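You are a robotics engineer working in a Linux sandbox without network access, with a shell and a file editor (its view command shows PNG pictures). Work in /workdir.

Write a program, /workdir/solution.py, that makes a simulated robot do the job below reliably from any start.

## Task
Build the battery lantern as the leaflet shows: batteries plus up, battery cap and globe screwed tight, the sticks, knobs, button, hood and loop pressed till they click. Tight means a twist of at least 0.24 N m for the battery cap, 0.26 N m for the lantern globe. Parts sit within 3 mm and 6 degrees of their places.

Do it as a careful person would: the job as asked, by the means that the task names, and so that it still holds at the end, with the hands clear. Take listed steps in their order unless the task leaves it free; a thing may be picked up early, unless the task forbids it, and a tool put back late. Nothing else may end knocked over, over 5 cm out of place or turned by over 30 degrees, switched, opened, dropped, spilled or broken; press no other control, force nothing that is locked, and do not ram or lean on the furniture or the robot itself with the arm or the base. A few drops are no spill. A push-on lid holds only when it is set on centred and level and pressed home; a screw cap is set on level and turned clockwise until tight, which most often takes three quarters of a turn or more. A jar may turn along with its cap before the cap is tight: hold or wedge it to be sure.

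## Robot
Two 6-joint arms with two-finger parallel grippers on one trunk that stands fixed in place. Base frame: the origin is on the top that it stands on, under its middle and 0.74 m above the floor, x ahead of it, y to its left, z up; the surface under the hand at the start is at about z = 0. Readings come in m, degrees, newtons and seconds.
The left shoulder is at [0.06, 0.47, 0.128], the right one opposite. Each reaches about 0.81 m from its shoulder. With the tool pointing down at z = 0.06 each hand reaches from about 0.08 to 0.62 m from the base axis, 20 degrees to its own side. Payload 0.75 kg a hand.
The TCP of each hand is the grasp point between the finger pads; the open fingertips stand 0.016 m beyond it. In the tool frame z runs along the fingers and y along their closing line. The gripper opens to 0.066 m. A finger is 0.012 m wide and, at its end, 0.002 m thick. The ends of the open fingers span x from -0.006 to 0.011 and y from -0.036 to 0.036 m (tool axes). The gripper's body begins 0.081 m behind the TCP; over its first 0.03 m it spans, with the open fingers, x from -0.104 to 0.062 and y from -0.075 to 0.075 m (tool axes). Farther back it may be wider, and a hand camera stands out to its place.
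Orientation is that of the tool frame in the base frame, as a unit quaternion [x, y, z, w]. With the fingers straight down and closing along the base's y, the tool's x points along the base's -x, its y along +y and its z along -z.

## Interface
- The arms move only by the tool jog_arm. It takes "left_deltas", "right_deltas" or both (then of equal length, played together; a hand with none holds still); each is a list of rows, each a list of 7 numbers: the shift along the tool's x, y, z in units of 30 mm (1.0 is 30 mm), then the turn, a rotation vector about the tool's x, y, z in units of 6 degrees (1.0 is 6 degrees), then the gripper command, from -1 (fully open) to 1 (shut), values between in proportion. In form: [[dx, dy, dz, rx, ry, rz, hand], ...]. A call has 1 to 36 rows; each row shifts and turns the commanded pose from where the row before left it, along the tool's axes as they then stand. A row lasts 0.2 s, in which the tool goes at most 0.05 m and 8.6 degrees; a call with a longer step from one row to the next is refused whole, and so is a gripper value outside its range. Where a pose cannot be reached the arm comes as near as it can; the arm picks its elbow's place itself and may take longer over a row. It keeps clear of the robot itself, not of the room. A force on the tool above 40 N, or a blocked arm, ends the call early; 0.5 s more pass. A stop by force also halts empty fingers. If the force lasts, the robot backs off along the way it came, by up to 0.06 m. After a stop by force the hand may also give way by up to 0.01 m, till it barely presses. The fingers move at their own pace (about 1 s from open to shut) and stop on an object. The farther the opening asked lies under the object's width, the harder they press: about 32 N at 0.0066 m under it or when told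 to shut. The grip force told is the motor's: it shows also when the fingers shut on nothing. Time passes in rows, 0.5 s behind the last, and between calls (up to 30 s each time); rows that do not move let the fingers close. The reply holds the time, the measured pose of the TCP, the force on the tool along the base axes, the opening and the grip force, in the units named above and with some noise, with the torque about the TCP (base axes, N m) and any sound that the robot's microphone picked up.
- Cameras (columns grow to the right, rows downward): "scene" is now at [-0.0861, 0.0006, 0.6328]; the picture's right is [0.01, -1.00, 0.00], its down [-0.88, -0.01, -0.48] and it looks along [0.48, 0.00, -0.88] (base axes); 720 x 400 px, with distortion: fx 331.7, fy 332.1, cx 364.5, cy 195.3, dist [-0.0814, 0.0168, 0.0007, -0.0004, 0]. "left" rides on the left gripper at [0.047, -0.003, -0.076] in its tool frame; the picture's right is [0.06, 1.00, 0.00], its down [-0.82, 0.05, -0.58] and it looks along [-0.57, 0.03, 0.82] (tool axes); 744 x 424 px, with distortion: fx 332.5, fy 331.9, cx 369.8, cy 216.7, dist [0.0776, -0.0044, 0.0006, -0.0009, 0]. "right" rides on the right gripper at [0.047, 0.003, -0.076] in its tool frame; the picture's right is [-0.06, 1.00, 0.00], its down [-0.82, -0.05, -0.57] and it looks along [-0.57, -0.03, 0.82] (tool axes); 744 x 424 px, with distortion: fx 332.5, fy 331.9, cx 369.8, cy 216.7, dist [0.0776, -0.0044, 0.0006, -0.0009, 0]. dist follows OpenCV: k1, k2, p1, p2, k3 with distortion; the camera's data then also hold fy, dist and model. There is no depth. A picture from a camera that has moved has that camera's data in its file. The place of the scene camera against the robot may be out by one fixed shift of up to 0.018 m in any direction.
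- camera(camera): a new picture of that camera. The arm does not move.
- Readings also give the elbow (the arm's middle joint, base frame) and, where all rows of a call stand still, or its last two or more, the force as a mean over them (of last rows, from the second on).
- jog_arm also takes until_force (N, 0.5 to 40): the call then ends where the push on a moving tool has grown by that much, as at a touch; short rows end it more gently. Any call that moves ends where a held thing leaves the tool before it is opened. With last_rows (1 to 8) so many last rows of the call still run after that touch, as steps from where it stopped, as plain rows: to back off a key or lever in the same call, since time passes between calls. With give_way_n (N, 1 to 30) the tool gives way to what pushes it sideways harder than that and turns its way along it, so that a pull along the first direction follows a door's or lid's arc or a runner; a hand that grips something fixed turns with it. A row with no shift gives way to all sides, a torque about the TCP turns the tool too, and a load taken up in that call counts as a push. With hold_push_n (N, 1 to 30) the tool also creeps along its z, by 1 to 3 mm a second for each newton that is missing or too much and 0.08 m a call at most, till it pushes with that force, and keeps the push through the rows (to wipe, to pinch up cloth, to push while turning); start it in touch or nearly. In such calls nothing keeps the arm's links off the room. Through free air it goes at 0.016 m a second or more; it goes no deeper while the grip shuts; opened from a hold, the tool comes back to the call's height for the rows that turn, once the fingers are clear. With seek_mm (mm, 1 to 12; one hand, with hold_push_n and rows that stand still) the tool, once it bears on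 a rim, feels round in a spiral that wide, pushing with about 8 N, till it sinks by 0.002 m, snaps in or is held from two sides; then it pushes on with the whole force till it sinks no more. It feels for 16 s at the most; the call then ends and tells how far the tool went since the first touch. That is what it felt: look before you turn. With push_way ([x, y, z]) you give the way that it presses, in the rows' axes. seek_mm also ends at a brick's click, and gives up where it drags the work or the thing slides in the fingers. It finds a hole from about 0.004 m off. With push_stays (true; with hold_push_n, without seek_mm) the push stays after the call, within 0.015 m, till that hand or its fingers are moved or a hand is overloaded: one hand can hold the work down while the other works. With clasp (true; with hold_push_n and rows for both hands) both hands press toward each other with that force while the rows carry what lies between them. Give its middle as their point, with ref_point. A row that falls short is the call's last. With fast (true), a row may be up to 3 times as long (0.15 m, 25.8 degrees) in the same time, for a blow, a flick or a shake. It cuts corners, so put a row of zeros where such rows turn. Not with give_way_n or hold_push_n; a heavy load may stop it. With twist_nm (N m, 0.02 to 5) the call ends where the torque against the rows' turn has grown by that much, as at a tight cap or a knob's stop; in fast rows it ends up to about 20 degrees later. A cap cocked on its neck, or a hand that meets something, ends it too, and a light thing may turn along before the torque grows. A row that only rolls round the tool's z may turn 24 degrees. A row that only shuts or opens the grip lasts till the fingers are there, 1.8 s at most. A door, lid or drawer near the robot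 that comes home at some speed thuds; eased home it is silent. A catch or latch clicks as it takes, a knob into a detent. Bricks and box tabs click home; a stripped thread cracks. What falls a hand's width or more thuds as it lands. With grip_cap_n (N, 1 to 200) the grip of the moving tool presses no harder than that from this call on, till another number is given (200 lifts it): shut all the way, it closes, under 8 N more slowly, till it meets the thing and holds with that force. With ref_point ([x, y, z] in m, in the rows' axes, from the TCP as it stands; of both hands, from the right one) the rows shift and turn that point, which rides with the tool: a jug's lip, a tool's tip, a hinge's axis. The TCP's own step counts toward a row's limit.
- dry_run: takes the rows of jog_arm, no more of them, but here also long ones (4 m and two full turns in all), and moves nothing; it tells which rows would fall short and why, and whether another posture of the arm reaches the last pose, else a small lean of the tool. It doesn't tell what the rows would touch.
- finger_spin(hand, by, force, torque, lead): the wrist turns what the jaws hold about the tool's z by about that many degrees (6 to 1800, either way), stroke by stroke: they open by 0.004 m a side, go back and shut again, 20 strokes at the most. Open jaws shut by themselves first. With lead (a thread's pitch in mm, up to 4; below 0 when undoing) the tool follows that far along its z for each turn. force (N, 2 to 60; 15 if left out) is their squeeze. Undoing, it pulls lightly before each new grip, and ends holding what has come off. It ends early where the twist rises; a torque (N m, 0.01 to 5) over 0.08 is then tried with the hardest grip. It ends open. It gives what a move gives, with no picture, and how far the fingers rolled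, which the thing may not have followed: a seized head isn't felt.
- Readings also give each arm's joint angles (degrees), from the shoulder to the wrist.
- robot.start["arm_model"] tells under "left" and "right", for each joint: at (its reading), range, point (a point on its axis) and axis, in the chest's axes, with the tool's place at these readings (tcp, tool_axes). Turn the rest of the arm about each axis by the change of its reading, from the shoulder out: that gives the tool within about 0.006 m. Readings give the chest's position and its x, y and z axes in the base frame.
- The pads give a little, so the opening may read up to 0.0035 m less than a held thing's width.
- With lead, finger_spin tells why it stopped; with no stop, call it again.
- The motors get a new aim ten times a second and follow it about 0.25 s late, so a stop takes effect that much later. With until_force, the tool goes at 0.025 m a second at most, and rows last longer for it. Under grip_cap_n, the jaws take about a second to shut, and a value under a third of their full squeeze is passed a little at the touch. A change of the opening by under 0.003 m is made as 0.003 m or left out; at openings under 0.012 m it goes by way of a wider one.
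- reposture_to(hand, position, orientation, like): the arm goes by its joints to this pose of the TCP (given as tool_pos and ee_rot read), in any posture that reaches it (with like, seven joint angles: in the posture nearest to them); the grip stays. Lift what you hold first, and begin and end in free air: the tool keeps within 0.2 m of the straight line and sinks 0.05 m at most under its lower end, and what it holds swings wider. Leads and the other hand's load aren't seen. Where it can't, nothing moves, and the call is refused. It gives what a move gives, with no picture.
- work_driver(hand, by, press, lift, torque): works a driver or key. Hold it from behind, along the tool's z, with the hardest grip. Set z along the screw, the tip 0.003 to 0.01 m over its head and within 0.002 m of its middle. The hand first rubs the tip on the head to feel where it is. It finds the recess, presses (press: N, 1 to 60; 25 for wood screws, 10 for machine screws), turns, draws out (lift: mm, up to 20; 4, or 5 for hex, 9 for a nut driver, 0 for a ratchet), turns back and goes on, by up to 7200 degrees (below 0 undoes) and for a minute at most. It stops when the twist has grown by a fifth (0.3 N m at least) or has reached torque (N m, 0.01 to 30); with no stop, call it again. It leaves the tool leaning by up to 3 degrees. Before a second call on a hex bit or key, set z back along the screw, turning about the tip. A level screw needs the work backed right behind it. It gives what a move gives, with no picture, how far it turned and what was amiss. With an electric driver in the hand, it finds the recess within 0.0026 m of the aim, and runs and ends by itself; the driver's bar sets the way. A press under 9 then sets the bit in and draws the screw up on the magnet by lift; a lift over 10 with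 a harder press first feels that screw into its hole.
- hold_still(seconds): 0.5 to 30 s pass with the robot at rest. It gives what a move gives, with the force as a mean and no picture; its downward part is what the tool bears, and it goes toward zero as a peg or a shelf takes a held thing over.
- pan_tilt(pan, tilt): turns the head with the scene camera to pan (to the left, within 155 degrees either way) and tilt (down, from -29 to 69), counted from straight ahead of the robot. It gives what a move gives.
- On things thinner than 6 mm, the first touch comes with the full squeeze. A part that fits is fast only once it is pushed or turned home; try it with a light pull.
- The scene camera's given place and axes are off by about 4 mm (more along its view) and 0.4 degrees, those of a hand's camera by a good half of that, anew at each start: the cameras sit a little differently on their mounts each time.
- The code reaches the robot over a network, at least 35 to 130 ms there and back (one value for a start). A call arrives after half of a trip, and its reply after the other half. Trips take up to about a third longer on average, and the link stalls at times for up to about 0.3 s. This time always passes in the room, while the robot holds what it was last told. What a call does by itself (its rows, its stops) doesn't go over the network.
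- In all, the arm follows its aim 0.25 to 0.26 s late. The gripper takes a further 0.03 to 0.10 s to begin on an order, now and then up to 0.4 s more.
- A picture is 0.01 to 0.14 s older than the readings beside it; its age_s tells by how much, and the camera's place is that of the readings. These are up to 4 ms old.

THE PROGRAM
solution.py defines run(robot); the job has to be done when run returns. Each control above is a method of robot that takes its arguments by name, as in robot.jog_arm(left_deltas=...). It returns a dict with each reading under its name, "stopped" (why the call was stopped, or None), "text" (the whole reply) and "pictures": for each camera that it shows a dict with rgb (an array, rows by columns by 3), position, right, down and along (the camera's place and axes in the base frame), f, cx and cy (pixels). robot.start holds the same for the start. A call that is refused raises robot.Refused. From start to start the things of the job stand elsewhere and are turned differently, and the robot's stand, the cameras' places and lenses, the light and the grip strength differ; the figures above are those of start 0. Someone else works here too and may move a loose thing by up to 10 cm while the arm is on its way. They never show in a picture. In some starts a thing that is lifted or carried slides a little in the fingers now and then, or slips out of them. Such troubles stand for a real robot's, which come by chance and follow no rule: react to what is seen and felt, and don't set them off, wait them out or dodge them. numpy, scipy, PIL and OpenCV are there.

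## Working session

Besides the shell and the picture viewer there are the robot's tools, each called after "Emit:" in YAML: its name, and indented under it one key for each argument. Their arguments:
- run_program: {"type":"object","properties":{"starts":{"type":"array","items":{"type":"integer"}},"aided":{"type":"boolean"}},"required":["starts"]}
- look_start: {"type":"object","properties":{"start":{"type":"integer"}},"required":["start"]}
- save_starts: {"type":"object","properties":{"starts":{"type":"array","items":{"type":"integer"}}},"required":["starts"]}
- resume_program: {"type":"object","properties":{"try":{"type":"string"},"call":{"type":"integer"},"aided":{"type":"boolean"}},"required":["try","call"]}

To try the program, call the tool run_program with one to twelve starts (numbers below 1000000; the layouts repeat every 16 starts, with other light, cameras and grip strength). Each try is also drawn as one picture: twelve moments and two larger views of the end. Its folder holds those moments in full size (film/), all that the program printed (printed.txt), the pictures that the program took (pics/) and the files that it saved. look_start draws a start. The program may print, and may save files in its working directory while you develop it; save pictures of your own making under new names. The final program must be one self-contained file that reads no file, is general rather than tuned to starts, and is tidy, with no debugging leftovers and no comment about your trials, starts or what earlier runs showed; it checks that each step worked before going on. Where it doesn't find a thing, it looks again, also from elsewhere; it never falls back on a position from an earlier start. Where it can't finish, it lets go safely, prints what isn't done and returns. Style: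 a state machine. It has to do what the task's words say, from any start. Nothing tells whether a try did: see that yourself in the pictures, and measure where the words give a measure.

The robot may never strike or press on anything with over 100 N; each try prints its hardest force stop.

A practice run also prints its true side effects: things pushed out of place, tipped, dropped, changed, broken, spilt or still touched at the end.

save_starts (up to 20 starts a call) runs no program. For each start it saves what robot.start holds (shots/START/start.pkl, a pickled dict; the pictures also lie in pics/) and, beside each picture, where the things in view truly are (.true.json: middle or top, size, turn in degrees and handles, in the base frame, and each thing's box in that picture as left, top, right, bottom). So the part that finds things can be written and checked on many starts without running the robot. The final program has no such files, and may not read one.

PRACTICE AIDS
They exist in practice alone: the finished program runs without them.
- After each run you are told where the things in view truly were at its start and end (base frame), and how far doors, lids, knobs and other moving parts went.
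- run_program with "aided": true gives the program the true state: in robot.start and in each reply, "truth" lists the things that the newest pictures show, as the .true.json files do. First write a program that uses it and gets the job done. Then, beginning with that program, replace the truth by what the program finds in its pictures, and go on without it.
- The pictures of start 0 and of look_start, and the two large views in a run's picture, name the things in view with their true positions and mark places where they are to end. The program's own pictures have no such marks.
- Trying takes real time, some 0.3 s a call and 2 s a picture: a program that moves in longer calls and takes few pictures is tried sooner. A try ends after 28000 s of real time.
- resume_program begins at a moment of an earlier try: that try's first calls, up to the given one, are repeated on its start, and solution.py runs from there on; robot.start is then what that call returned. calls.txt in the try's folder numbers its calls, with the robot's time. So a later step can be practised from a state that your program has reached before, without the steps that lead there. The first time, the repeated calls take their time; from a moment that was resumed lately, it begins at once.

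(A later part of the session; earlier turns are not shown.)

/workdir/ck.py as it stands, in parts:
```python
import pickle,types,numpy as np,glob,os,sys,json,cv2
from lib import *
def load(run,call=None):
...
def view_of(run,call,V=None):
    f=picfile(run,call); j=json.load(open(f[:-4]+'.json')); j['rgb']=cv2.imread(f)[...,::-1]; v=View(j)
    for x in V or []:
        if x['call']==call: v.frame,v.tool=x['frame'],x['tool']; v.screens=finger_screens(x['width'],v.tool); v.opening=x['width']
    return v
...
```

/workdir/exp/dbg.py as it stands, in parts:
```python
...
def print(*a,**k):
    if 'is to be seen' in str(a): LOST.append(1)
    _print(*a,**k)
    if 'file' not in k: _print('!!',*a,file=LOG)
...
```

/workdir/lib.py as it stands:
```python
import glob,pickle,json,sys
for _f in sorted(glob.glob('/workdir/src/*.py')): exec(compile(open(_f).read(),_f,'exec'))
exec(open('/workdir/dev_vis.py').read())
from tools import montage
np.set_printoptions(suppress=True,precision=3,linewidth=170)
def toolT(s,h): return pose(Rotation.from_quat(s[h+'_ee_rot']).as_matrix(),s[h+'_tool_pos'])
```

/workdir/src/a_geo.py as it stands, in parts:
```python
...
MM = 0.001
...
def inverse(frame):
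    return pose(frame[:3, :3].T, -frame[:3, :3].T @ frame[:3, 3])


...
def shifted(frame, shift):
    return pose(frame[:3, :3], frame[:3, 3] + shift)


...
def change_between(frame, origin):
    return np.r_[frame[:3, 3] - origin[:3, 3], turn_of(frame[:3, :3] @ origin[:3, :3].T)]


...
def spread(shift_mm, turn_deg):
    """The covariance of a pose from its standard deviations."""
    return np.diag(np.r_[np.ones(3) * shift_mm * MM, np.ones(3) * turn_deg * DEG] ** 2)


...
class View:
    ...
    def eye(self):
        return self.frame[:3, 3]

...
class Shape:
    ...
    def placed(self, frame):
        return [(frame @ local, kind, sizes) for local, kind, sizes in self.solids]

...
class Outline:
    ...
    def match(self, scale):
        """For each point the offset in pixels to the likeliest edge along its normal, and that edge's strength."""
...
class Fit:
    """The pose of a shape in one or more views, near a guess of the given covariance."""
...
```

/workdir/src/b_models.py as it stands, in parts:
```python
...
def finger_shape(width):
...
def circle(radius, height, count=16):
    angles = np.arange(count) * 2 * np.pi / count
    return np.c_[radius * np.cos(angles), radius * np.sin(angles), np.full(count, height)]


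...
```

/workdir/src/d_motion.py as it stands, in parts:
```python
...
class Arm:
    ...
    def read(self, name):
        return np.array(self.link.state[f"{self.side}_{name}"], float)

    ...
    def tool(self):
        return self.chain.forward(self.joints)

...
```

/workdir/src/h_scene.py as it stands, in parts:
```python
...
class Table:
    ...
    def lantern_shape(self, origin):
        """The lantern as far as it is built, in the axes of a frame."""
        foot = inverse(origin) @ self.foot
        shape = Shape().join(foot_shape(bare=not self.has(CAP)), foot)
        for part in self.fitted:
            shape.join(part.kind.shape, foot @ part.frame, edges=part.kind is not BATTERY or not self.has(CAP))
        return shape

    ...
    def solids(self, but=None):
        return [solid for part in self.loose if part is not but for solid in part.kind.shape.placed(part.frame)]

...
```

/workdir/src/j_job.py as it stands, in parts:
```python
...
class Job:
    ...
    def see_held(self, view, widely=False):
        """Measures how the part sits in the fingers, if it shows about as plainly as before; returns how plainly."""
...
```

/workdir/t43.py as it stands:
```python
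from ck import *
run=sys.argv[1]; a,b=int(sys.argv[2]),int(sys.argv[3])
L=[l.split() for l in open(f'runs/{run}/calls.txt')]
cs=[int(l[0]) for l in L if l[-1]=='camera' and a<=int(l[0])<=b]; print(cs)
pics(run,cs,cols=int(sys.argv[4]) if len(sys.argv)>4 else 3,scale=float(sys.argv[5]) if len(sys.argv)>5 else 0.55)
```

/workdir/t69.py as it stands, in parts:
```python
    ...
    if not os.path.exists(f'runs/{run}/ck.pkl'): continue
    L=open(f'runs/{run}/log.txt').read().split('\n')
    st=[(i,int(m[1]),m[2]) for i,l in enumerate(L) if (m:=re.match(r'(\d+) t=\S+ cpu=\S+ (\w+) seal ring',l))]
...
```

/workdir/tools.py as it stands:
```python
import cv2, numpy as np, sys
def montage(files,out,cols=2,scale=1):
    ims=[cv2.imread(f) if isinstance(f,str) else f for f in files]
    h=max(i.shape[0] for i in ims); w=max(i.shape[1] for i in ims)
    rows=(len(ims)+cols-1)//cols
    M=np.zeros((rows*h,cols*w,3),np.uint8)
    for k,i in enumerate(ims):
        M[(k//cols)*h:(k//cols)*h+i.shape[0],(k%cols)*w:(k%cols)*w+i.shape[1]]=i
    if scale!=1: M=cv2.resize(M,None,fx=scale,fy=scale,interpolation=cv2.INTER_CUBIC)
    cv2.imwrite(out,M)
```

View /workdir/tmp/m.png

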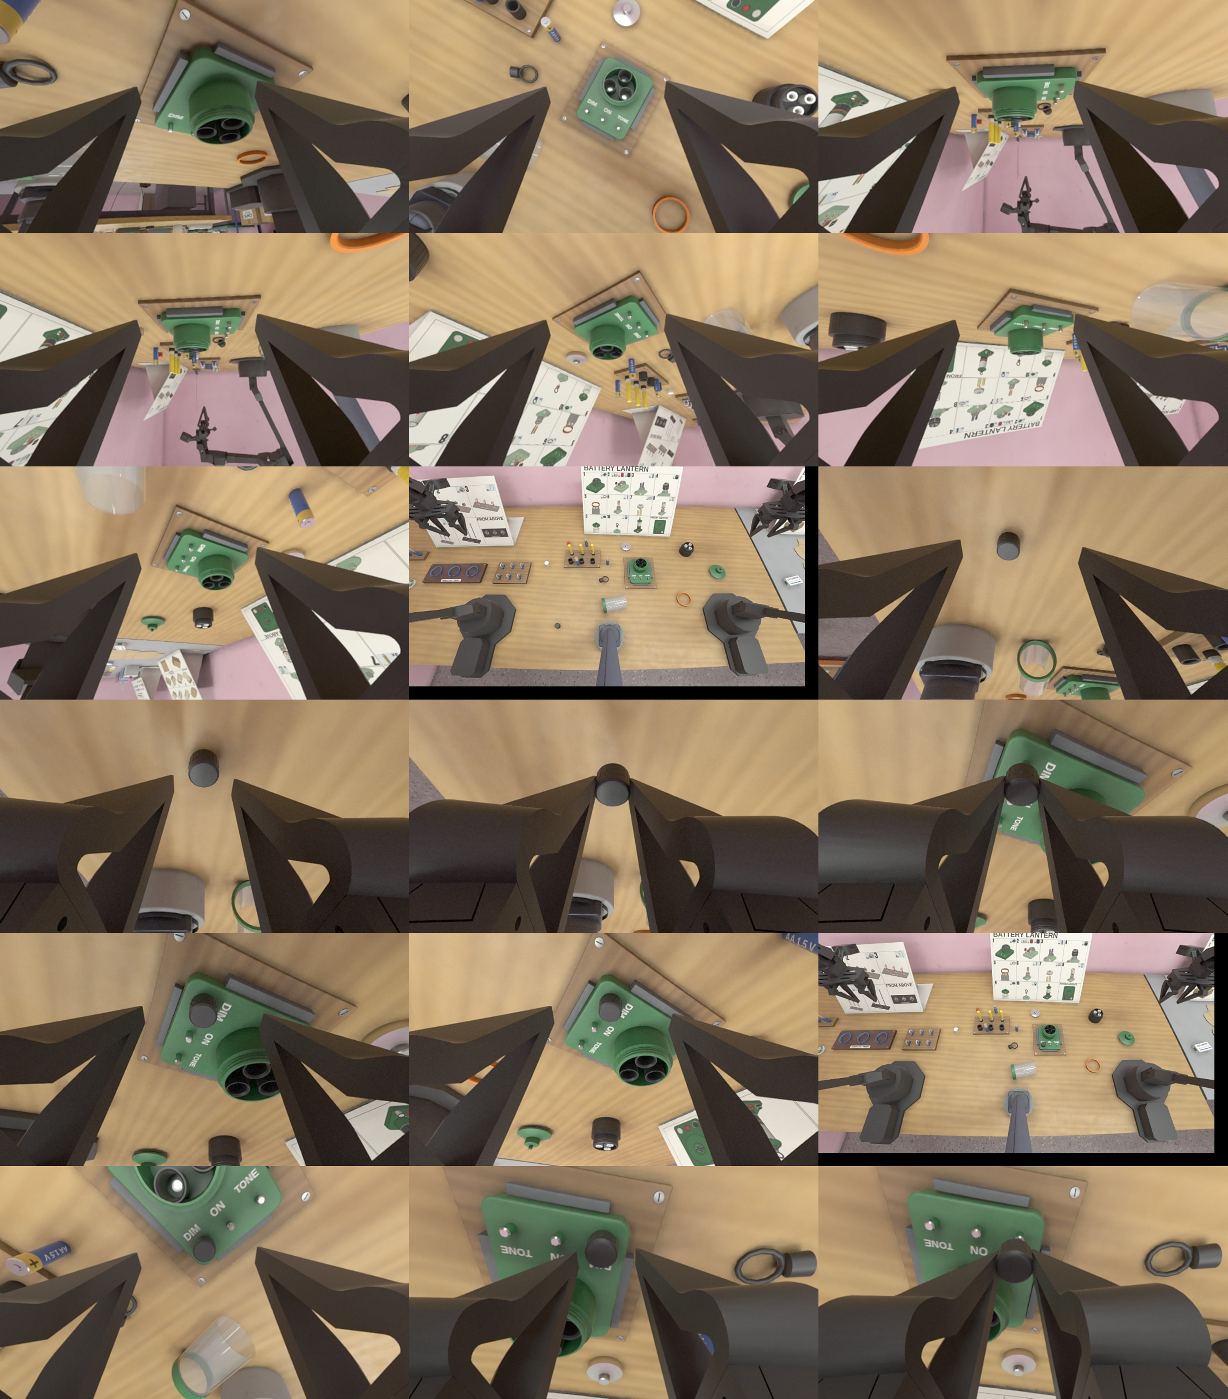

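```bash
cd /workdir && sed -n 150,350p src/a_geo.py; sed -n 10,55p src/b_models.py
```

```text
class Shape:
    """Edges to look for and solids that hide them.

    An edge is a row of circles swept along a curve: its silhouette counts while the surface normal lies within
    `half` degrees of the middle normal, and otherwise it may show as a crease. Inside is to the left of the curve.
    """

    def __init__(self, tint=ANY):
        self.rows = np.zeros((0, 18))
        self.solids = []
        self.tint = tint

    def paint(self, tint):
        self.tint = tint
        return self

    def sweep(self, centres, tangents, normals, radius, half, crease, step=None):
        count = len(centres)
        fixed = [radius * MM, np.cos(half * DEG), crease, *self.tint, *(self.tint if step is None else step)]
        rows = np.c_[centres * MM, np.broadcast_to(tangents, (count, 3)), np.broadcast_to(normals, (count, 3)),
                     np.tile(fixed, (count, 1))]
        self.rows = np.vstack([self.rows, rows])
        return self

    def rim(self, radius, height, count, at=(0, 0), fillet=0, facing=45, half=45, crease=1, arc=(0, 360), step=None):
        angles = (arc[0] + (np.arange(count) + 0.5) * (arc[1] - arc[0]) / count) * DEG
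        outward = np.c_[np.cos(angles), np.sin(angles), 0 * angles]
        normals = outward * np.cos(facing * DEG) + UP * np.sin(facing * DEG)
        inset = fillet / np.cos(half * DEG) if half < 90 else 0
        return self.sweep(outward * radius + [*at, height] - inset * normals, np.cross(UP, outward), normals,
                          fillet, half, crease, step)

    def edge(self, start, end, count, normal=(0, 0, 1), fillet=0, half=45, crease=1, step=None):
        start, end, normal = np.array(start, float), np.array(end, float), unit(np.array(normal, float))
        centres = start + ((np.arange(count) + 0.5) / count)[:, None] * (end - start)
        return self.sweep(centres - fillet / np.cos(half * DEG) * normal, unit(end - start), normal,
                          fillet, half, crease, step)

    def wall(self, radius, low, high, count, at=(0, 0), normal=(1, 0, 0), half=180):
        centres = np.c_[np.tile(at, (count, 1)), low + (np.arange(count) + 0.5) / count * (high - low)]
        return self.sweep(centres, UP, unit(np.array(normal, float)), radius, half, 0)

    def tube(self, inner, outer, low, high, at=(0, 0), skin=0.4):
        sizes = [inner + skin if inner else 0, outer - skin, low + skin, high - skin, *at]
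        self.solids.append((np.eye(4), "tube", np.array(sizes) * MM))
        return self

    def hull(self, corners, skin=0.4):
        planes = np.unique(ConvexHull(np.array(corners, float) * MM).equations.round(6), axis=0)
        planes[:, 3] += skin * MM
        self.solids.append((np.eye(4), "hull", planes))
        return self

    def join(self, other, frame=np.eye(4), edges=True):
        if edges:
            rows, back = other.rows, frame[:3, :3].T
            moved = np.c_[apply(frame, rows[:, :3]), rows[:, 3:6] @ back, rows[:, 6:9] @ back, rows[:, 9:]]
            self.rows = np.vstack([self.rows, moved])
        self.solids += other.placed(frame)
        return self

    def placed(self, frame):
        return [(frame @ local, kind, sizes) for local, kind, sizes in self.solids]

    def outline(self, eye):
        """Points, directions, weights and colour steps of all edges as they show from a place."""
        rows = self.rows
        centres, tangents, normals, radii = rows[:, :3], rows[:, 3:6], rows[:, 6:9], rows[:, 9:10]
        sight = eye - centres
        sight = sight - tangents * (sight * tangents).sum(1, keepdims=True)
        sine = np.clip(radii / np.linalg.norm(sight, axis=1, keepdims=True), 0, 1)
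        sight = unit(sight)
        aside = np.cross(tangents, sight) * np.sqrt(1 - sine ** 2)
        sides = [sine * sight + aside, sine * sight - aside]
        shows = [((side * normals).sum(1) >= rows[:, 10]) & (sine[:, 0] < 1) for side in sides]
        crease = rows[:, 11] * (~shows[0] & ~shows[1] & ((sight * normals).sum(1) > 0))
        return (np.vstack([centres + radii * way for way in (*sides, normals)]),
                np.vstack([tangents, -tangents, tangents]), np.r_[shows[0], shows[1], crease],
                np.vstack([rows[:, 12:15], rows[:, 12:15], rows[:, 15:18]]))


def hidden(points, eye, solids):
    """Which points lie in or behind one of the solids, seen from the eye."""
    result = np.zeros(len(points), bool)
    for frame, kind, sizes in solids:
        back = inverse(frame)
        start = apply(back, points)
        way = apply(back, eye) - start
        way[abs(way) < 1e-9] = 1e-9
        if kind == "hull":
            rate = way @ sizes[:, :3].T
            rate[abs(rate) < 1e-12] = 1e-12
            reach = -(start @ sizes[:, :3].T + sizes[:, 3]) / rate
            result |= np.where(rate < 0, reach, 0).max(1, initial=0) < np.where(rate > 0, reach, 1).min(1, initial=1)
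        else:
            ends = (sizes[2:4, None] - start[:, 2]) / way[:, 2]
            first, last = np.maximum(ends.min(0), 0), np.minimum(ends.max(0), 1)
            flat, flat_way = start[:, :2] - sizes[4:], way[:, :2]
            nearest = np.clip(-(flat * flat_way).sum(1) / (flat_way ** 2).sum(1), first, last)
            radii = [np.linalg.norm(flat + along[:, None] * flat_way, axis=1) for along in (nearest, first, last)]
            result |= (first < last) & (radii[0] < sizes[1]) & (np.maximum(radii[1], radii[2]) > sizes[0])
    return result


class Outline:
    """The visible edge points of a shape in a view, with the inward normals in the picture."""

    def __init__(self, shape, view, frame):
        eye = apply(inverse(frame), view.eye)
        points, ways, weights, steps = shape.outline(eye)
        index = np.flatnonzero(weights > 0)
        world = apply(frame, points[index])
        pixels = view.project(world)
        along = view.project(world + 1e-4 * ways[index] @ frame[:3, :3].T) - pixels
        keep = (np.linalg.norm(along, axis=1) > 1e-3) & view.inside(pixels)
        keep &= ~hidden(points[index], eye, shape.solids) & ~hidden(world, view.eye, view.screens)
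        self.view, self.index = view, index[keep]
        self.points, self.weights, self.steps = points[self.index], weights[self.index], steps[self.index]
        self.pixels, self.along = pixels[keep], unit(along[keep])
        self.normals = np.c_[self.along[:, 1], -self.along[:, 0]]

    def match(self, scale):
        """For each point the offset in pixels to the likeliest edge along its normal, and that edge's strength."""
        reach = int(2 * scale + 3)
        offsets = np.arange(-reach, reach + 0.01, 0.5)
        line = self.pixels[:, None] + self.normals[:, None] * offsets[None, :, None]
        profile = sum(self.view.colours(line + side * self.along[:, None], cv2.INTER_CUBIC) for side in (-1, 0, 1)) / 3
        slope = 2 * gaussian_filter1d(profile, 1.2, axis=1, order=1)[:, 4:-4]
        response = np.where(self.steps.any(1)[:, None], np.maximum((slope * self.steps[:, None]).sum(-1), 0),
                            np.linalg.norm(slope, axis=-1))
        before, middle, after = response[:, :-2], response[:, 1:-1], response[:, 2:]
        peak = (middle >= before) & (middle > after)
        place = offsets[5:-5] + peak * 0.25 * (before - after) / np.minimum(before - 2 * middle + after, -1e-6)
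        score = peak * np.sqrt(np.maximum(middle - 2, 0)) * np.exp(-0.5 * (place / scale) ** 2)
        best = np.arange(len(score)), score.argmax(1)
        return place[best], (score[best] > 0) * np.clip((middle[best] - 2) / 5, 0, 1)

    def best_shift(self, reach):
        """The shift in pixels at which the outline as a whole meets the most edges."""
        smooth = cv2.GaussianBlur(self.view.image, (0, 0), 1.2)
        slopes = np.dstack([cv2.Sobel(smooth, cv2.CV_32F, 1, 0), cv2.Sobel(smooth, cv2.CV_32F, 0, 1)]) / 8
        slopes = np.pad(slopes, ((reach, reach), (reach, reach), (0, 0)))
        size = 2 * reach + 1
        votes = np.zeros((size, size))
        for (u, v), (a, b), step in zip(self.pixels.round().astype(int), self.normals, self.steps):
            patch = slopes[v:v + size, u:u + size]
            across, along = a * patch[..., :3] + b * patch[..., 3:], b * patch[..., :3] - a * patch[..., 3:]
            if step.any():
                votes += np.clip(across @ step - 0.7 * abs(along @ step), 0, 6)
            else:
                votes += np.clip(np.linalg.norm(across, axis=-1) - 0.7 * np.linalg.norm(along, axis=-1), 0, 6)
        row, column = np.unravel_index(votes.argmax(), votes.shape)
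        return np.array([column - reach, row - reach], float)

    def slopes(self, frame):
        """How far each point moves along its normal for a small change of the frame."""
        here = self.view.project(apply(frame, self.points))
        moved = [self.view.project(apply(nudged(frame, change * 1e-5), self.points)) for change in np.eye(6)]
        return ((np.array(moved) - here) * self.normals).sum(-1).T / 1e-5


class Fit:
    """The pose of a shape in one or more views, near a guess of the given covariance."""

    def __init__(self, shape, views, guess, covariance, search=0, start=None, scales=(4, 3, 2, 1.5, 1, 1)):
        views = views if isinstance(views, list) else [views]
        self.frame = (guess if start is None else start).copy()
        self.quality, self.count, self.information = 0.0, 0, np.zeros((6, 6))
        prior = np.linalg.inv(covariance)
        if search:
            self.search(Outline(shape, views[-1], self.frame), search, covariance)
        for scale in scales:
            outlines = [outline for outline in (Outline(shape, view, self.frame) for view in views) if len(outline.index)]
            if not outlines:
                break
            offsets, strengths = (np.concatenate(values) for values in zip(*(line.match(scale) for line in outlines)))
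            slopes = np.vstack([line.slopes(self.frame) for line in outlines])
            weights = np.concatenate([line.weights for line in outlines])
            known, change = change_between(self.frame, guess), np.zeros(6)
            for _ in range(3):
                misses = offsets - slopes @ change
                trust = weights * strengths / (1 + (2 * misses / scale) ** 2) / scale ** 2
                self.information = slopes.T @ (slopes * trust[:, None])
                change = np.linalg.solve(self.information + prior, slopes.T @ (trust * offsets) - prior @ known)
            self.frame = nudged(self.frame, change)
            self.quality = float((weights * strengths * (abs(misses) < 1)).sum() / weights.sum())
            self.count = len(weights)
        self.covariance = np.linalg.inv(self.information + prior)

    @property
    def merit(self):
        """The quality, marked down where few edges were in view."""
        return self.quality * min(self.count / 40, 1)

    def search(self, outline, reach, covariance):
        if len(outline.index):
            shift, slopes = outline.best_shift(reach), outline.slopes(self.frame)
            normal = slopes.T @ slopes + np.linalg.inv(covariance)
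            self.frame = nudged(self.frame, np.linalg.solve(normal, slopes.T @ (outline.normals @ shift)))

PAD = np.array([2.7, 0, 12]) * MM
TIPS = np.array([2.7, 0, 16]) * MM
DOWN = np.diag([-1.0, 1, -1])

# Sections of one finger in the tool's frame: z, least and greatest x, inner and outer y from the fingertip's face.
FINGER = np.array([[16, -2, 7.8, 0, 2.1], [6, -5.6, 11.4, 1, 7], [-8, -10.7, 16.4, 2.4, 13],
                   [-30, -18.7, 24.3, 4.6, 22], [-48, -29, 31, 4.6, 28], [-68, -26, 26, 4.6, 28]])
PALM = np.array([(x, y, z) for x in (-28, 0, 24) for y in range(-76, 77, 19) for z in (-68, -100)]
                + [(x, y, z) for x, z in ((36, -76), (48, -69), (60, -82)) for y in (-8, 8)]
                + [(x, y, z) for x, z in ((-45, -108), (-68, -92), (-90, -82), (-111, -122), (-83, -140)) for y in (-22, 0, 22)]
                + [(x, y, z) for x in (-35, 35) for y in (-40, 40) for z in (-140, -190, -235)])


def finger_corners(width, sections=FINGER):
    return [[(x, side * (width / 2 + y), z) for z, *sizes in sections for x in sizes[:2] for y in sizes[2:]]
            for side in (-1, 1)]


def hand_points(width):
    """Points on the hand's skin for an opening, in metres."""
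    sections = np.vstack([FINGER, (FINGER[1:] + FINGER[:-1]) / 2])
    return np.vstack([*finger_corners(width / MM, sections), PALM]) * MM


def finger_shape(width):
    shape = Shape(DARK)
    for side in (-1, 1):
        for *ends, count in (((14.27, 15.8, -16), (7.82, 2.08, 15.91), 40), ((6, -0.04, 15.91), (-2, -0.06, 15.91), 14),
                             ((-2, -0.06, 15.91), (-18.68, 4.6, -30), 40)):
            start, end = [(x, side * (width / 2 + y), z) for x, y, z in ends][::side]
            shape.edge(start, end, count, (1, 0, -1), half=0)
    return shape


def finger_screens(width, tool):
    shape = Shape()
    for corners in finger_corners(width / MM, FINGER[[0, 2, 3]]) + finger_corners(width / MM, FINGER[3:]):
        shape.hull(corners, -0.7)
    return shape.placed(tool)


def foot_shape(bare=True):
    """The foot on its board; bare while the battery tubes still show."""
    shape, long, wide, corner, top = Shape(GREEN), 56, 44, 11.7, 19.3
    for side in (-1, 1):
        shape.edge([side * long, -side * (wide - corner), top], [side * long, side * (wide - corner), top], 24, (side, 0, 1), 1, crease=0)
```

```bash
cd /workdir && cat > t71.py <<'E'
from ck import *
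import glob
S=[1e3,1e3,1e3,57.3,57.3,57.3]
np.set_printoptions(suppress=True,precision=2,linewidth=200)
for run in sys.argv[1:]:
    job,V=load(run,60)
    for a in job.arms:
        calls=[x['call'] for x in V if x['side']==a.side and x['call']<40][:7]
        views=[view_of(run,c) for c in calls]
        for v in views: v.frame,v.screens=np.eye(4),[]
        g=inverse(a.told_mount)
        out=[]
        f=Fit(finger_shape(66),views,g,spread(3,0.25),scales=(12,9,6,4,3,2,1,1)); out.append(('base',f))
        for ax in range(3):
            for s in(-1,1):
                st=shifted(g,np.eye(3)[ax]*s*3*MM)
                out.append((f'{ax}{s}',Fit(finger_shape(66),views,g,spread(3,0.25),start=st,scales=(12,9,6,4,3,2,1,1))))
        out.append(('search',Fit(finger_shape(66),views,g,spread(3,0.25),search=25,scales=(12,9,6,4,3,2,1,1))))
        best=max(out,key=lambda x:x[1].quality)
        print(run,a.side,'base',round(f.quality,2),change_between(inverse(f.frame),a.told_mount)*S,'best',best[0],round(best[1].quality,2),change_between(inverse(best[1].frame),a.told_mount)*S,np.round([x.quality for _,x in out],2))
E
python t71.py 054_start107 054_start103 054_start109 051_start81 054_start100
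```

```text
054_start107 left base 0.99 [ 0.06 -0.   -3.78 -0.08 -0.19 -0.19] best 11 0.99 [ 0.06 -0.   -3.78 -0.08 -0.19 -0.19] [0.99 0.99 0.99 0.99 0.99 0.99 0.99 0.99]
054_start107 right base 0.79 [ 0.58 -2.25  7.75 -0.51 -0.13 -2.04] best 21 0.97 [ 3.53  3.4  -1.65  0.09 -0.08 -0.37] [0.79 0.97 0.79 0.6  0.97 0.79 0.97 0.97]
054_start103 left base 0.97 [-2.73  0.13  1.03 -0.15 -0.31 -0.1 ] best search 0.97 [-2.73  0.13  1.03 -0.15 -0.31 -0.1 ] [0.97 0.97 0.97 0.97 0.49 0.97 0.97 0.97]
054_start103 right base 0.95 [-2.89  1.61  5.02  0.26  0.13 -0.14] best 1-1 0.95 [-2.89  1.61  5.02  0.26  0.13 -0.14] [0.95 0.95 0.95 0.95 0.95 0.95 0.95 0.95]
054_start109 left base 0.96 [-2.48  0.6  -2.39 -0.19  0.11 -0.06] best 2-1 0.96 [-2.48  0.6  -2.39 -0.19  0.11 -0.06] [0.96 0.96 0.96 0.96 0.46 0.96 0.96 0.96]
054_start109 right base 0.95 [-4.65  1.19  1.76 -0.   -0.19  0.2 ] best 21 0.95 [-4.65  1.19  1.76 -0.   -0.19  0.2 ] [0.95 0.95 0.95 0.95 0.48 0.95 0.95 0.95]
051_start81 left base 0.96 [-2.58  1.71 -0.2  -0.12  0.08 -0.12] best 01 0.96 [-2.58  1.71 -0.19 -0.12  0.08 -0.12] [0.96 0.96 0.96 0.96 0.46 0.96 0.96 0.96]
051_start81 right base 0.95 [-2.79 -0.4   4.49  0.06 -0.1   0.02] best base 0.95 [-2.79 -0.4   4.49  0.06 -0.1   0.02] [0.95 0.95 0.95 0.95 0.95 0.95 0.95 0.95]
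054_start100 left base 0.98 [-4.12  0.05  0.49  0.09 -0.25 -0.32] best 0-1 0.98 [-4.12  0.05  0.49  0.09 -0.25 -0.32] [0.98 0.98 0.98 0.98 0.49 0.98 0.98 0.98]
054_start100 right base 0.97 [ 0.49  2.84 -1.54  0.34 -0.21  0.08] best 2-1 0.97 [ 0.49  2.84 -1.54  0.34 -0.21  0.08] [0.97 0.97 0.8  0.97 0.97 0.97 0.97 0.97]
```

```bash
cd /workdir && cat > t72.py <<'E'
from ck import *
import glob,re
S=[1e3,1e3,1e3,57.3,57.3,57.3]
np.set_printoptions(suppress=True,precision=2,linewidth=200)
for r in sys.argv[1:]:
    run=r.replace('runs/','')
    L=open(f'runs/{run}/log.txt').read().split('\n')
    for i,l in enumerate(L):
        m=re.match(r'(\d+) t=\d+ cpu=\d+ aim (.*)',l)
        if not m: continue
        pic=[x for x in L[i+1:i+6] if '[pic' in x]
        if not pic: continue
        c=int(pic[0].split()[1])
        job,V=load(run,int(m[1]))
        if job.state!='aim': continue
        view=view_of(run,c,V)
        job.sharpness=job.sharpness
        job.see_held(view)
        shape=job.table.lantern_shape(job.seat)
        view.screens=view.screens+job.table.solids(None)+job.step.kind.shape.placed(view.tool@job.held)
        cov=spread([1.8,1.8,0.3],0.25); sc=(6,4,3,2,1.5,1,1)
        f=Fit(shape,view,job.seat,cov,scales=sc)
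        alts=[Fit(shape,view,job.seat,cov,start=shifted(job.seat,p),scales=sc) for p in circle(0.003,0,4)]
        b=max(alts,key=lambda f:f.quality)
        d=change_between(b.frame,f.frame)*S
        if b.quality>f.quality+0.01 and np.linalg.norm(d[:2])>0.7: print(run,c,m[2],round(f.quality,2),f.count,(change_between(f.frame,job.seat)*S)[:3],'alt',round(b.quality,2),b.count,(change_between(b.frame,job.seat)*S)[:3],flush=True)
E
cat lib.py | head -20; time python t72.py runs/054_*
```

```text
import glob,pickle,json,sys
for _f in sorted(glob.glob('/workdir/src/*.py')): exec(compile(open(_f).read(),_f,'exec'))
exec(open('/workdir/dev_vis.py').read())
from tools import montage
np.set_printoptions(suppress=True,precision=3,linewidth=170)
def toolT(s,h): return pose(Rotation.from_quat(s[h+'_ee_rot']).as_matrix(),s[h+'_tool_pos'])Traceback (most recent call last):
  File "/workdir/t72.py", line 18, in <module>
    job.see_held(view)
    ~~~~~~~~~~~~^^^^^^
  File "/workdir/src/j_job.py", line 102, in see_held
    note("held", fit.quality, fit.count, show(change_between(inverse(view.tool) @ fit.frame, self.held)), self.arm.width)
    ^^^^
NameError: name 'note' is not defined. Did you mean: 'None'?

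real	0m1.218s
user	0m1.265s
sys	0m0.139s
```

```bash
cd /workdir && grep -v "^      v\|pic\|      T \|   mark\|   other" runs/054_start99/log.txt | awk '/ led stick/{f=1} f' | cut -c1-170 | head -220
```

```text
428 t=693 cpu=78 survey led stick
430 t=699 cpu=79 inspect led stick
   confirm 0.97 89 1.0
433 t=704 cpu=80 plan led stick
   plan left pitch -20.0 open 0.0258 at [0.4  0.17 0.04] False None None
434 t=704 cpu=80 approach led stick
   hover 0.94 89 [-0.2  0.3  0.5 -0.1 -0.3 -3.7] [403.02 170.32  12.19]
   at grasp [ 0.1  0.8 -0.4  0.1  0.1  0. ] [-0.03  0.1  -0.53 -0.18  0.88  0.22]
442 t=714 cpu=81 take led stick
   width 0.0106
444 t=718 cpu=81 review led stick
   held 0.78 73 [-1.1 -0.8  0.9 -0.3 -2.2 -2.5] 0.0106
445 t=718 cpu=81 aim led stick
   held 0.83 74 [ 0.7  0.7  0.  -0.4  0.   0.4] 0.0106
   seat 0.75 156 [-0.2 -0.8  0.1  0.1 -0.1 -0.1] [0.08 0.15 0.26]
448 t=723 cpu=82 insert led stick
   over seat [ 0.7 -1.8 16.4 -0.5 -0.3  0. ] [-0.04  0.93 -0.85  0.41  0.77 -0.23]
   set on False [-0.1 -0.   7.6 -0.1  0.1 -0. ] [ 0.  -0.2 -0.5]
464 t=744 cpu=82 push led stick
   push 7 [-0.  -0.1  5.7 -0.1  0.1 -0. ] [ 0.6 -2.2  8.5]
   >> 466 jog_arm heard: snap
   push 12 [-0.   0.5  0.1  0.4  0.2 -0.1] [ 1.4 -1.7 12.3]
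   eased 0.52 0.066 [ 1.9 -2.1  8.4]
467 t=747 cpu=82 release led stick
469 t=751 cpu=82 presume led stick
469 t=751 cpu=82 examine led stick
   seat 0.72 145 [-0.5 -0.2  0.1  0.1 -0.1 -0. ] [0.09 0.17 0.27]
   measured 0.96 89 [-0.5  1.   1.4  1.5  0.7  0.1]
471 t=752 cpu=82 record led stick
471 t=752 cpu=82 choose led stick
471 t=752 cpu=83 survey led stick
473 t=757 cpu=84 inspect led stick
   confirm 0.95 90 1.0
476 t=762 cpu=85 plan led stick
   plan left pitch -10.0 open 0.0258 at [0.4  0.22 0.04] False None None
477 t=762 cpu=86 approach led stick
   hover 0.99 90 [-0.6  0.3  0.9 -0.  -0.2 -2.1] [403.12 217.94  11.93]
   at grasp [ 0.3  0.7  0.2  0.  -0.1  0.1] [ 0.01  0.16 -0.38 -0.08  0.73 -0.01]
485 t=773 cpu=86 take led stick
   width 0.0106
487 t=776 cpu=86 review led stick
   held 0.84 70 [-0.5 -0.1  0.3 -0.4 -1.8 -2.3] 0.0106
488 t=776 cpu=86 aim led stick
   held 0.8 69 [ 0.   0.  -0.  -0.  -0.5 -0. ] 0.0106
   seat 0.68 539 [-0.5 -0.1  0.2  0.3 -0.2  0. ] [0.07 0.07 0.2 ]
492 t=782 cpu=87 insert led stick
   over seat [-0.7 -1.6 17.8 -0.4 -0.1  0.1] [-0.28  1.24 -2.09  0.46  1.59 -0.26]
   set on False [-0.2 -0.5  3.9 -0.1 -0.1 -0.1] [0.4 0.8 2.2]
507 t=802 cpu=87 push led stick
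   push 7 [-0.4 -0.3  2.7  0.   0.1 -0.1] [ 0.7 -1.1 11.5]
   >> 509 jog_arm heard: snap
   push 12 [-0.6  0.1 -0.5  0.2  0.2 -0.1] [ 0.   0.7 14.9]
   eased 0.72 -0.52 [ 0.3 -1.8 10.8]
510 t=806 cpu=87 release led stick
   rebased [-0.05  1.29 -2.88  0.52  1.87 -0.04]
512 t=809 cpu=87 presume led stick
512 t=809 cpu=87 examine led stick
   seat 0.72 614 [-0.3 -0.  -0.   0.1 -0.3 -0.2] [0.06 0.07 0.18]
   measured 0.95 88 [-0.6  0.6  1.9  0.8  0.3  0.2]
514 t=810 cpu=88 record led stick
514 t=810 cpu=88 choose led stick
514 t=810 cpu=88 survey led stick
516 t=816 cpu=89 inspect led stick
   confirm 1.0 90 1.0
519 t=821 cpu=91 plan led stick
   plan left pitch -20.0 open 0.0258 at [0.4  0.27 0.04] False None None
520 t=821 cpu=93 approach led stick
   hover 0.97 89 [-0.3 -0.   0.7  0.  -0.2 -2.5] [403.39 265.89  11.89]
   at grasp [ 1.1  0.  -0.2 -0.1 -0.4  0.1] [ 0.31  0.53  0.51 -0.99 -0.68  0.64]
529 t=834 cpu=93 take led stick
   width 0.0106
531 t=837 cpu=93 review led stick
   held 0.78 74 [-0.6 -0.2  1.2 -1.3 -1.9 -3.7] 0.0106
532 t=837 cpu=93 aim led stick
   held 0.51 73 [ 0.   0.1 -0.1 -0.1 -0.1  0.1] 0.0106
536 t=846 cpu=95 review led stick
   held 0.81 73 [-0.1  0.2  0.4 -0.2 -0.3 -0.2] 0.0106
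538 t=852 cpu=97 aim led stick
   >> 539 jog_arm stopped in row 7 (left hand): the held thing left the tool; the commanded pose is now the measured one
!! Setback in aim: stopped in row 7 (left hand): the held thing left the tool; the commanded pose is now the measured one
539 t=856 cpu=98 recover led stick
541 t=859 cpu=98 survey led stick
543 t=862 cpu=101 search led stick
550 t=878 cpu=109 inspect led stick
   confirm 0.99 90 0.0078
553 t=884 cpu=117 plan led stick
!! Setback in plan: no way to take the led stick
553 t=884 cpu=125 recover led stick
555 t=902 cpu=125 survey led stick
558 t=906 cpu=126 inspect led stick
   confirm 0.77 101 0.0094
561 t=912 cpu=131 plan led stick
   plan left pitch -88.12 open 0 at [0.38 0.18 0.02] True None [ 0.03 -0.01  0.  ]
562 t=912 cpu=135 approach led stick
   hover 1.0 1 [ 0.1 -0.2  0.  -0.   0.   0.4] [398.41 206.18  17.49]
   at grasp [ 0.4 -0.7 -0.3 -0.1  0.   0.1] [ 0.19  0.   -0.14 -0.1   0.35  0.1 ]
569 t=928 cpu=136 shove led stick
   shoved [0.39 0.18 0.03] [-25.5  17.3  15.3]
572 t=934 cpu=136 survey led stick
574 t=938 cpu=139 search led stick
581 t=953 cpu=145 inspect led stick
   confirm 1.0 90 0.0086
584 t=958 cpu=152 plan led stick
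!! Setback in plan: no way to take the led stick
584 t=958 cpu=158 recover led stick
586 t=972 cpu=158 survey led stick
589 t=976 cpu=159 inspect led stick
   confirm 0.84 102 0.0138
592 t=982 cpu=163 plan led stick
   plan left pitch -88.99 open 0 at [0.39 0.17 0.02] True None [-0.03  0.    0.  ]
593 t=982 cpu=168 approach led stick
   hover 0.53 12 [ 0.   0.4 -0.   0.1 -0.1  1.2] [409.79 200.97  17.2 ]
   at grasp [-0.5 -0.3 -1.1 -0.   0.2  0.2] [-0.06  0.1  -0.01 -0.3  -0.06 -0.02]
604 t=1003 cpu=169 shove led stick
   shoved [0.38 0.2  0.03] [ 0.6  0.2 -0.6]
607 t=1010 cpu=169 survey led stick
609 t=1014 cpu=172 search led stick
616 t=1029 cpu=178 inspect led stick
   confirm 1.0 90 0.0035
619 t=1034 cpu=184 plan led stick
!! Setback in plan: no way to take the led stick
619 t=1034 cpu=189 recover led stick
621 t=1047 cpu=189 survey led stick
624 t=1052 cpu=190 inspect led stick
   confirm 0.98 90 -0.0043
627 t=1058 cpu=196 plan led stick
   plan left pitch 65.0 open 0.0258 at [0.38 0.17 0.02] True None None
628 t=1058 cpu=197 approach led stick
   hover 0.98 90 [ 0.4 -0.3 -0.1 -0.4 -0.   0.2] [378.68 199.78  17.12]
   at grasp [-0.9 -0.8 -0.4  0.   0.2 -0.2] [ 0.04  0.36 -0.48  0.06  0.    0.01]
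638 t=1076 cpu=197 take led stick
   width 0.0103
640 t=1079 cpu=197 review led stick
   held 0.95 65 [-0.6  0.2 -0.1 -0.1  0.1 -0.2] 0.0103
641 t=1079 cpu=197 aim led stick
   held 0.26 65 [ 0.1 -0.1 -0.9 -0.8 -1.   0.5] 0.0103
646 t=1096 cpu=200 review led stick
   >> 648 jog_arm heard: thud | stopped in row 14 (left hand): the held thing left the tool; the commanded pose is now the measured one
!! Setback in review: stopped in row 14 (left hand): the held thing left the tool; the commanded pose is now the measured one
648 t=1112 cpu=205 recover led stick
650 t=1116 cpu=205 survey led stick
652 t=1120 cpu=208 search led stick
   hunt 0.63 90 [0.36 0.03 0.01] -0.0045
   hunt 0.23 90 [0.4  0.16 0.02] -0.002
   hunt 0.21 78 [0.33 0.15 0.02] -0.0014
   hunt 0.57 90 [0.36 0.03 0.01] 0.005
   hunt 0.41 42 [ 0.36 -0.07  0.01] -0.0033
   hunt 0.2 90 [0.42 0.16 0.02] 0.0007
   hunt 0.4 90 [0.4  0.29 0.02] -0.0016
   hunt 0.32 90 [0.34 0.18 0.02] -0.0037
   hunt 0.27 88 [0.42 0.18 0.02] -0.0027
668 t=1173 cpu=246 inspect led stick
   confirm 0.96 90 -0.0077
671 t=1179 cpu=254 plan led stick
!! Setback in plan: no way to take the led stick
671 t=1179 cpu=256 recover led stick
```

```bash
cd /workdir && sed -i 's/^from lib import \*/from lib import */' ck.py && cat >> lib.py <<'E'
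def note(*a): pass
def show(x): return np.round(np.asarray(x)*[1e3,1e3,1e3,57.296,57.296,57.296],1)
E
grep -n "pic 53[0-9]\|pic 64[0-9]\|pic 67" runs/054_start99/log.txt | tr '\n' ' '; python t43.py 054_start99 530 675 3 0.55; (time python t72.py runs/054_*) 2>&1 | tail -40
```

```text
543:   [pic 532 ] 546:   [pic 536 ] 549:   [pic 538 ] 637:   [pic 641 ] 640:   [pic 646 ] 662:   [pic 671 ] [532, 536, 538, 543, 545, 547, 550, 553, 558, 561, 566, 574, 576, 578, 581, 584, 589, 592, 597, 609, 611, 613, 616, 619, 624, 627, 631, 641, 646, 652, 654, 656, 659, 662, 665, 668, 671]
054_start107 56 black knob 0.38 60 [ 0.39  3.19 -0.29] alt 0.42 60 [-2.42 -0.74 -0.19]

real	2m28.919s
user	2m28.356s
sys	0m0.431s
```

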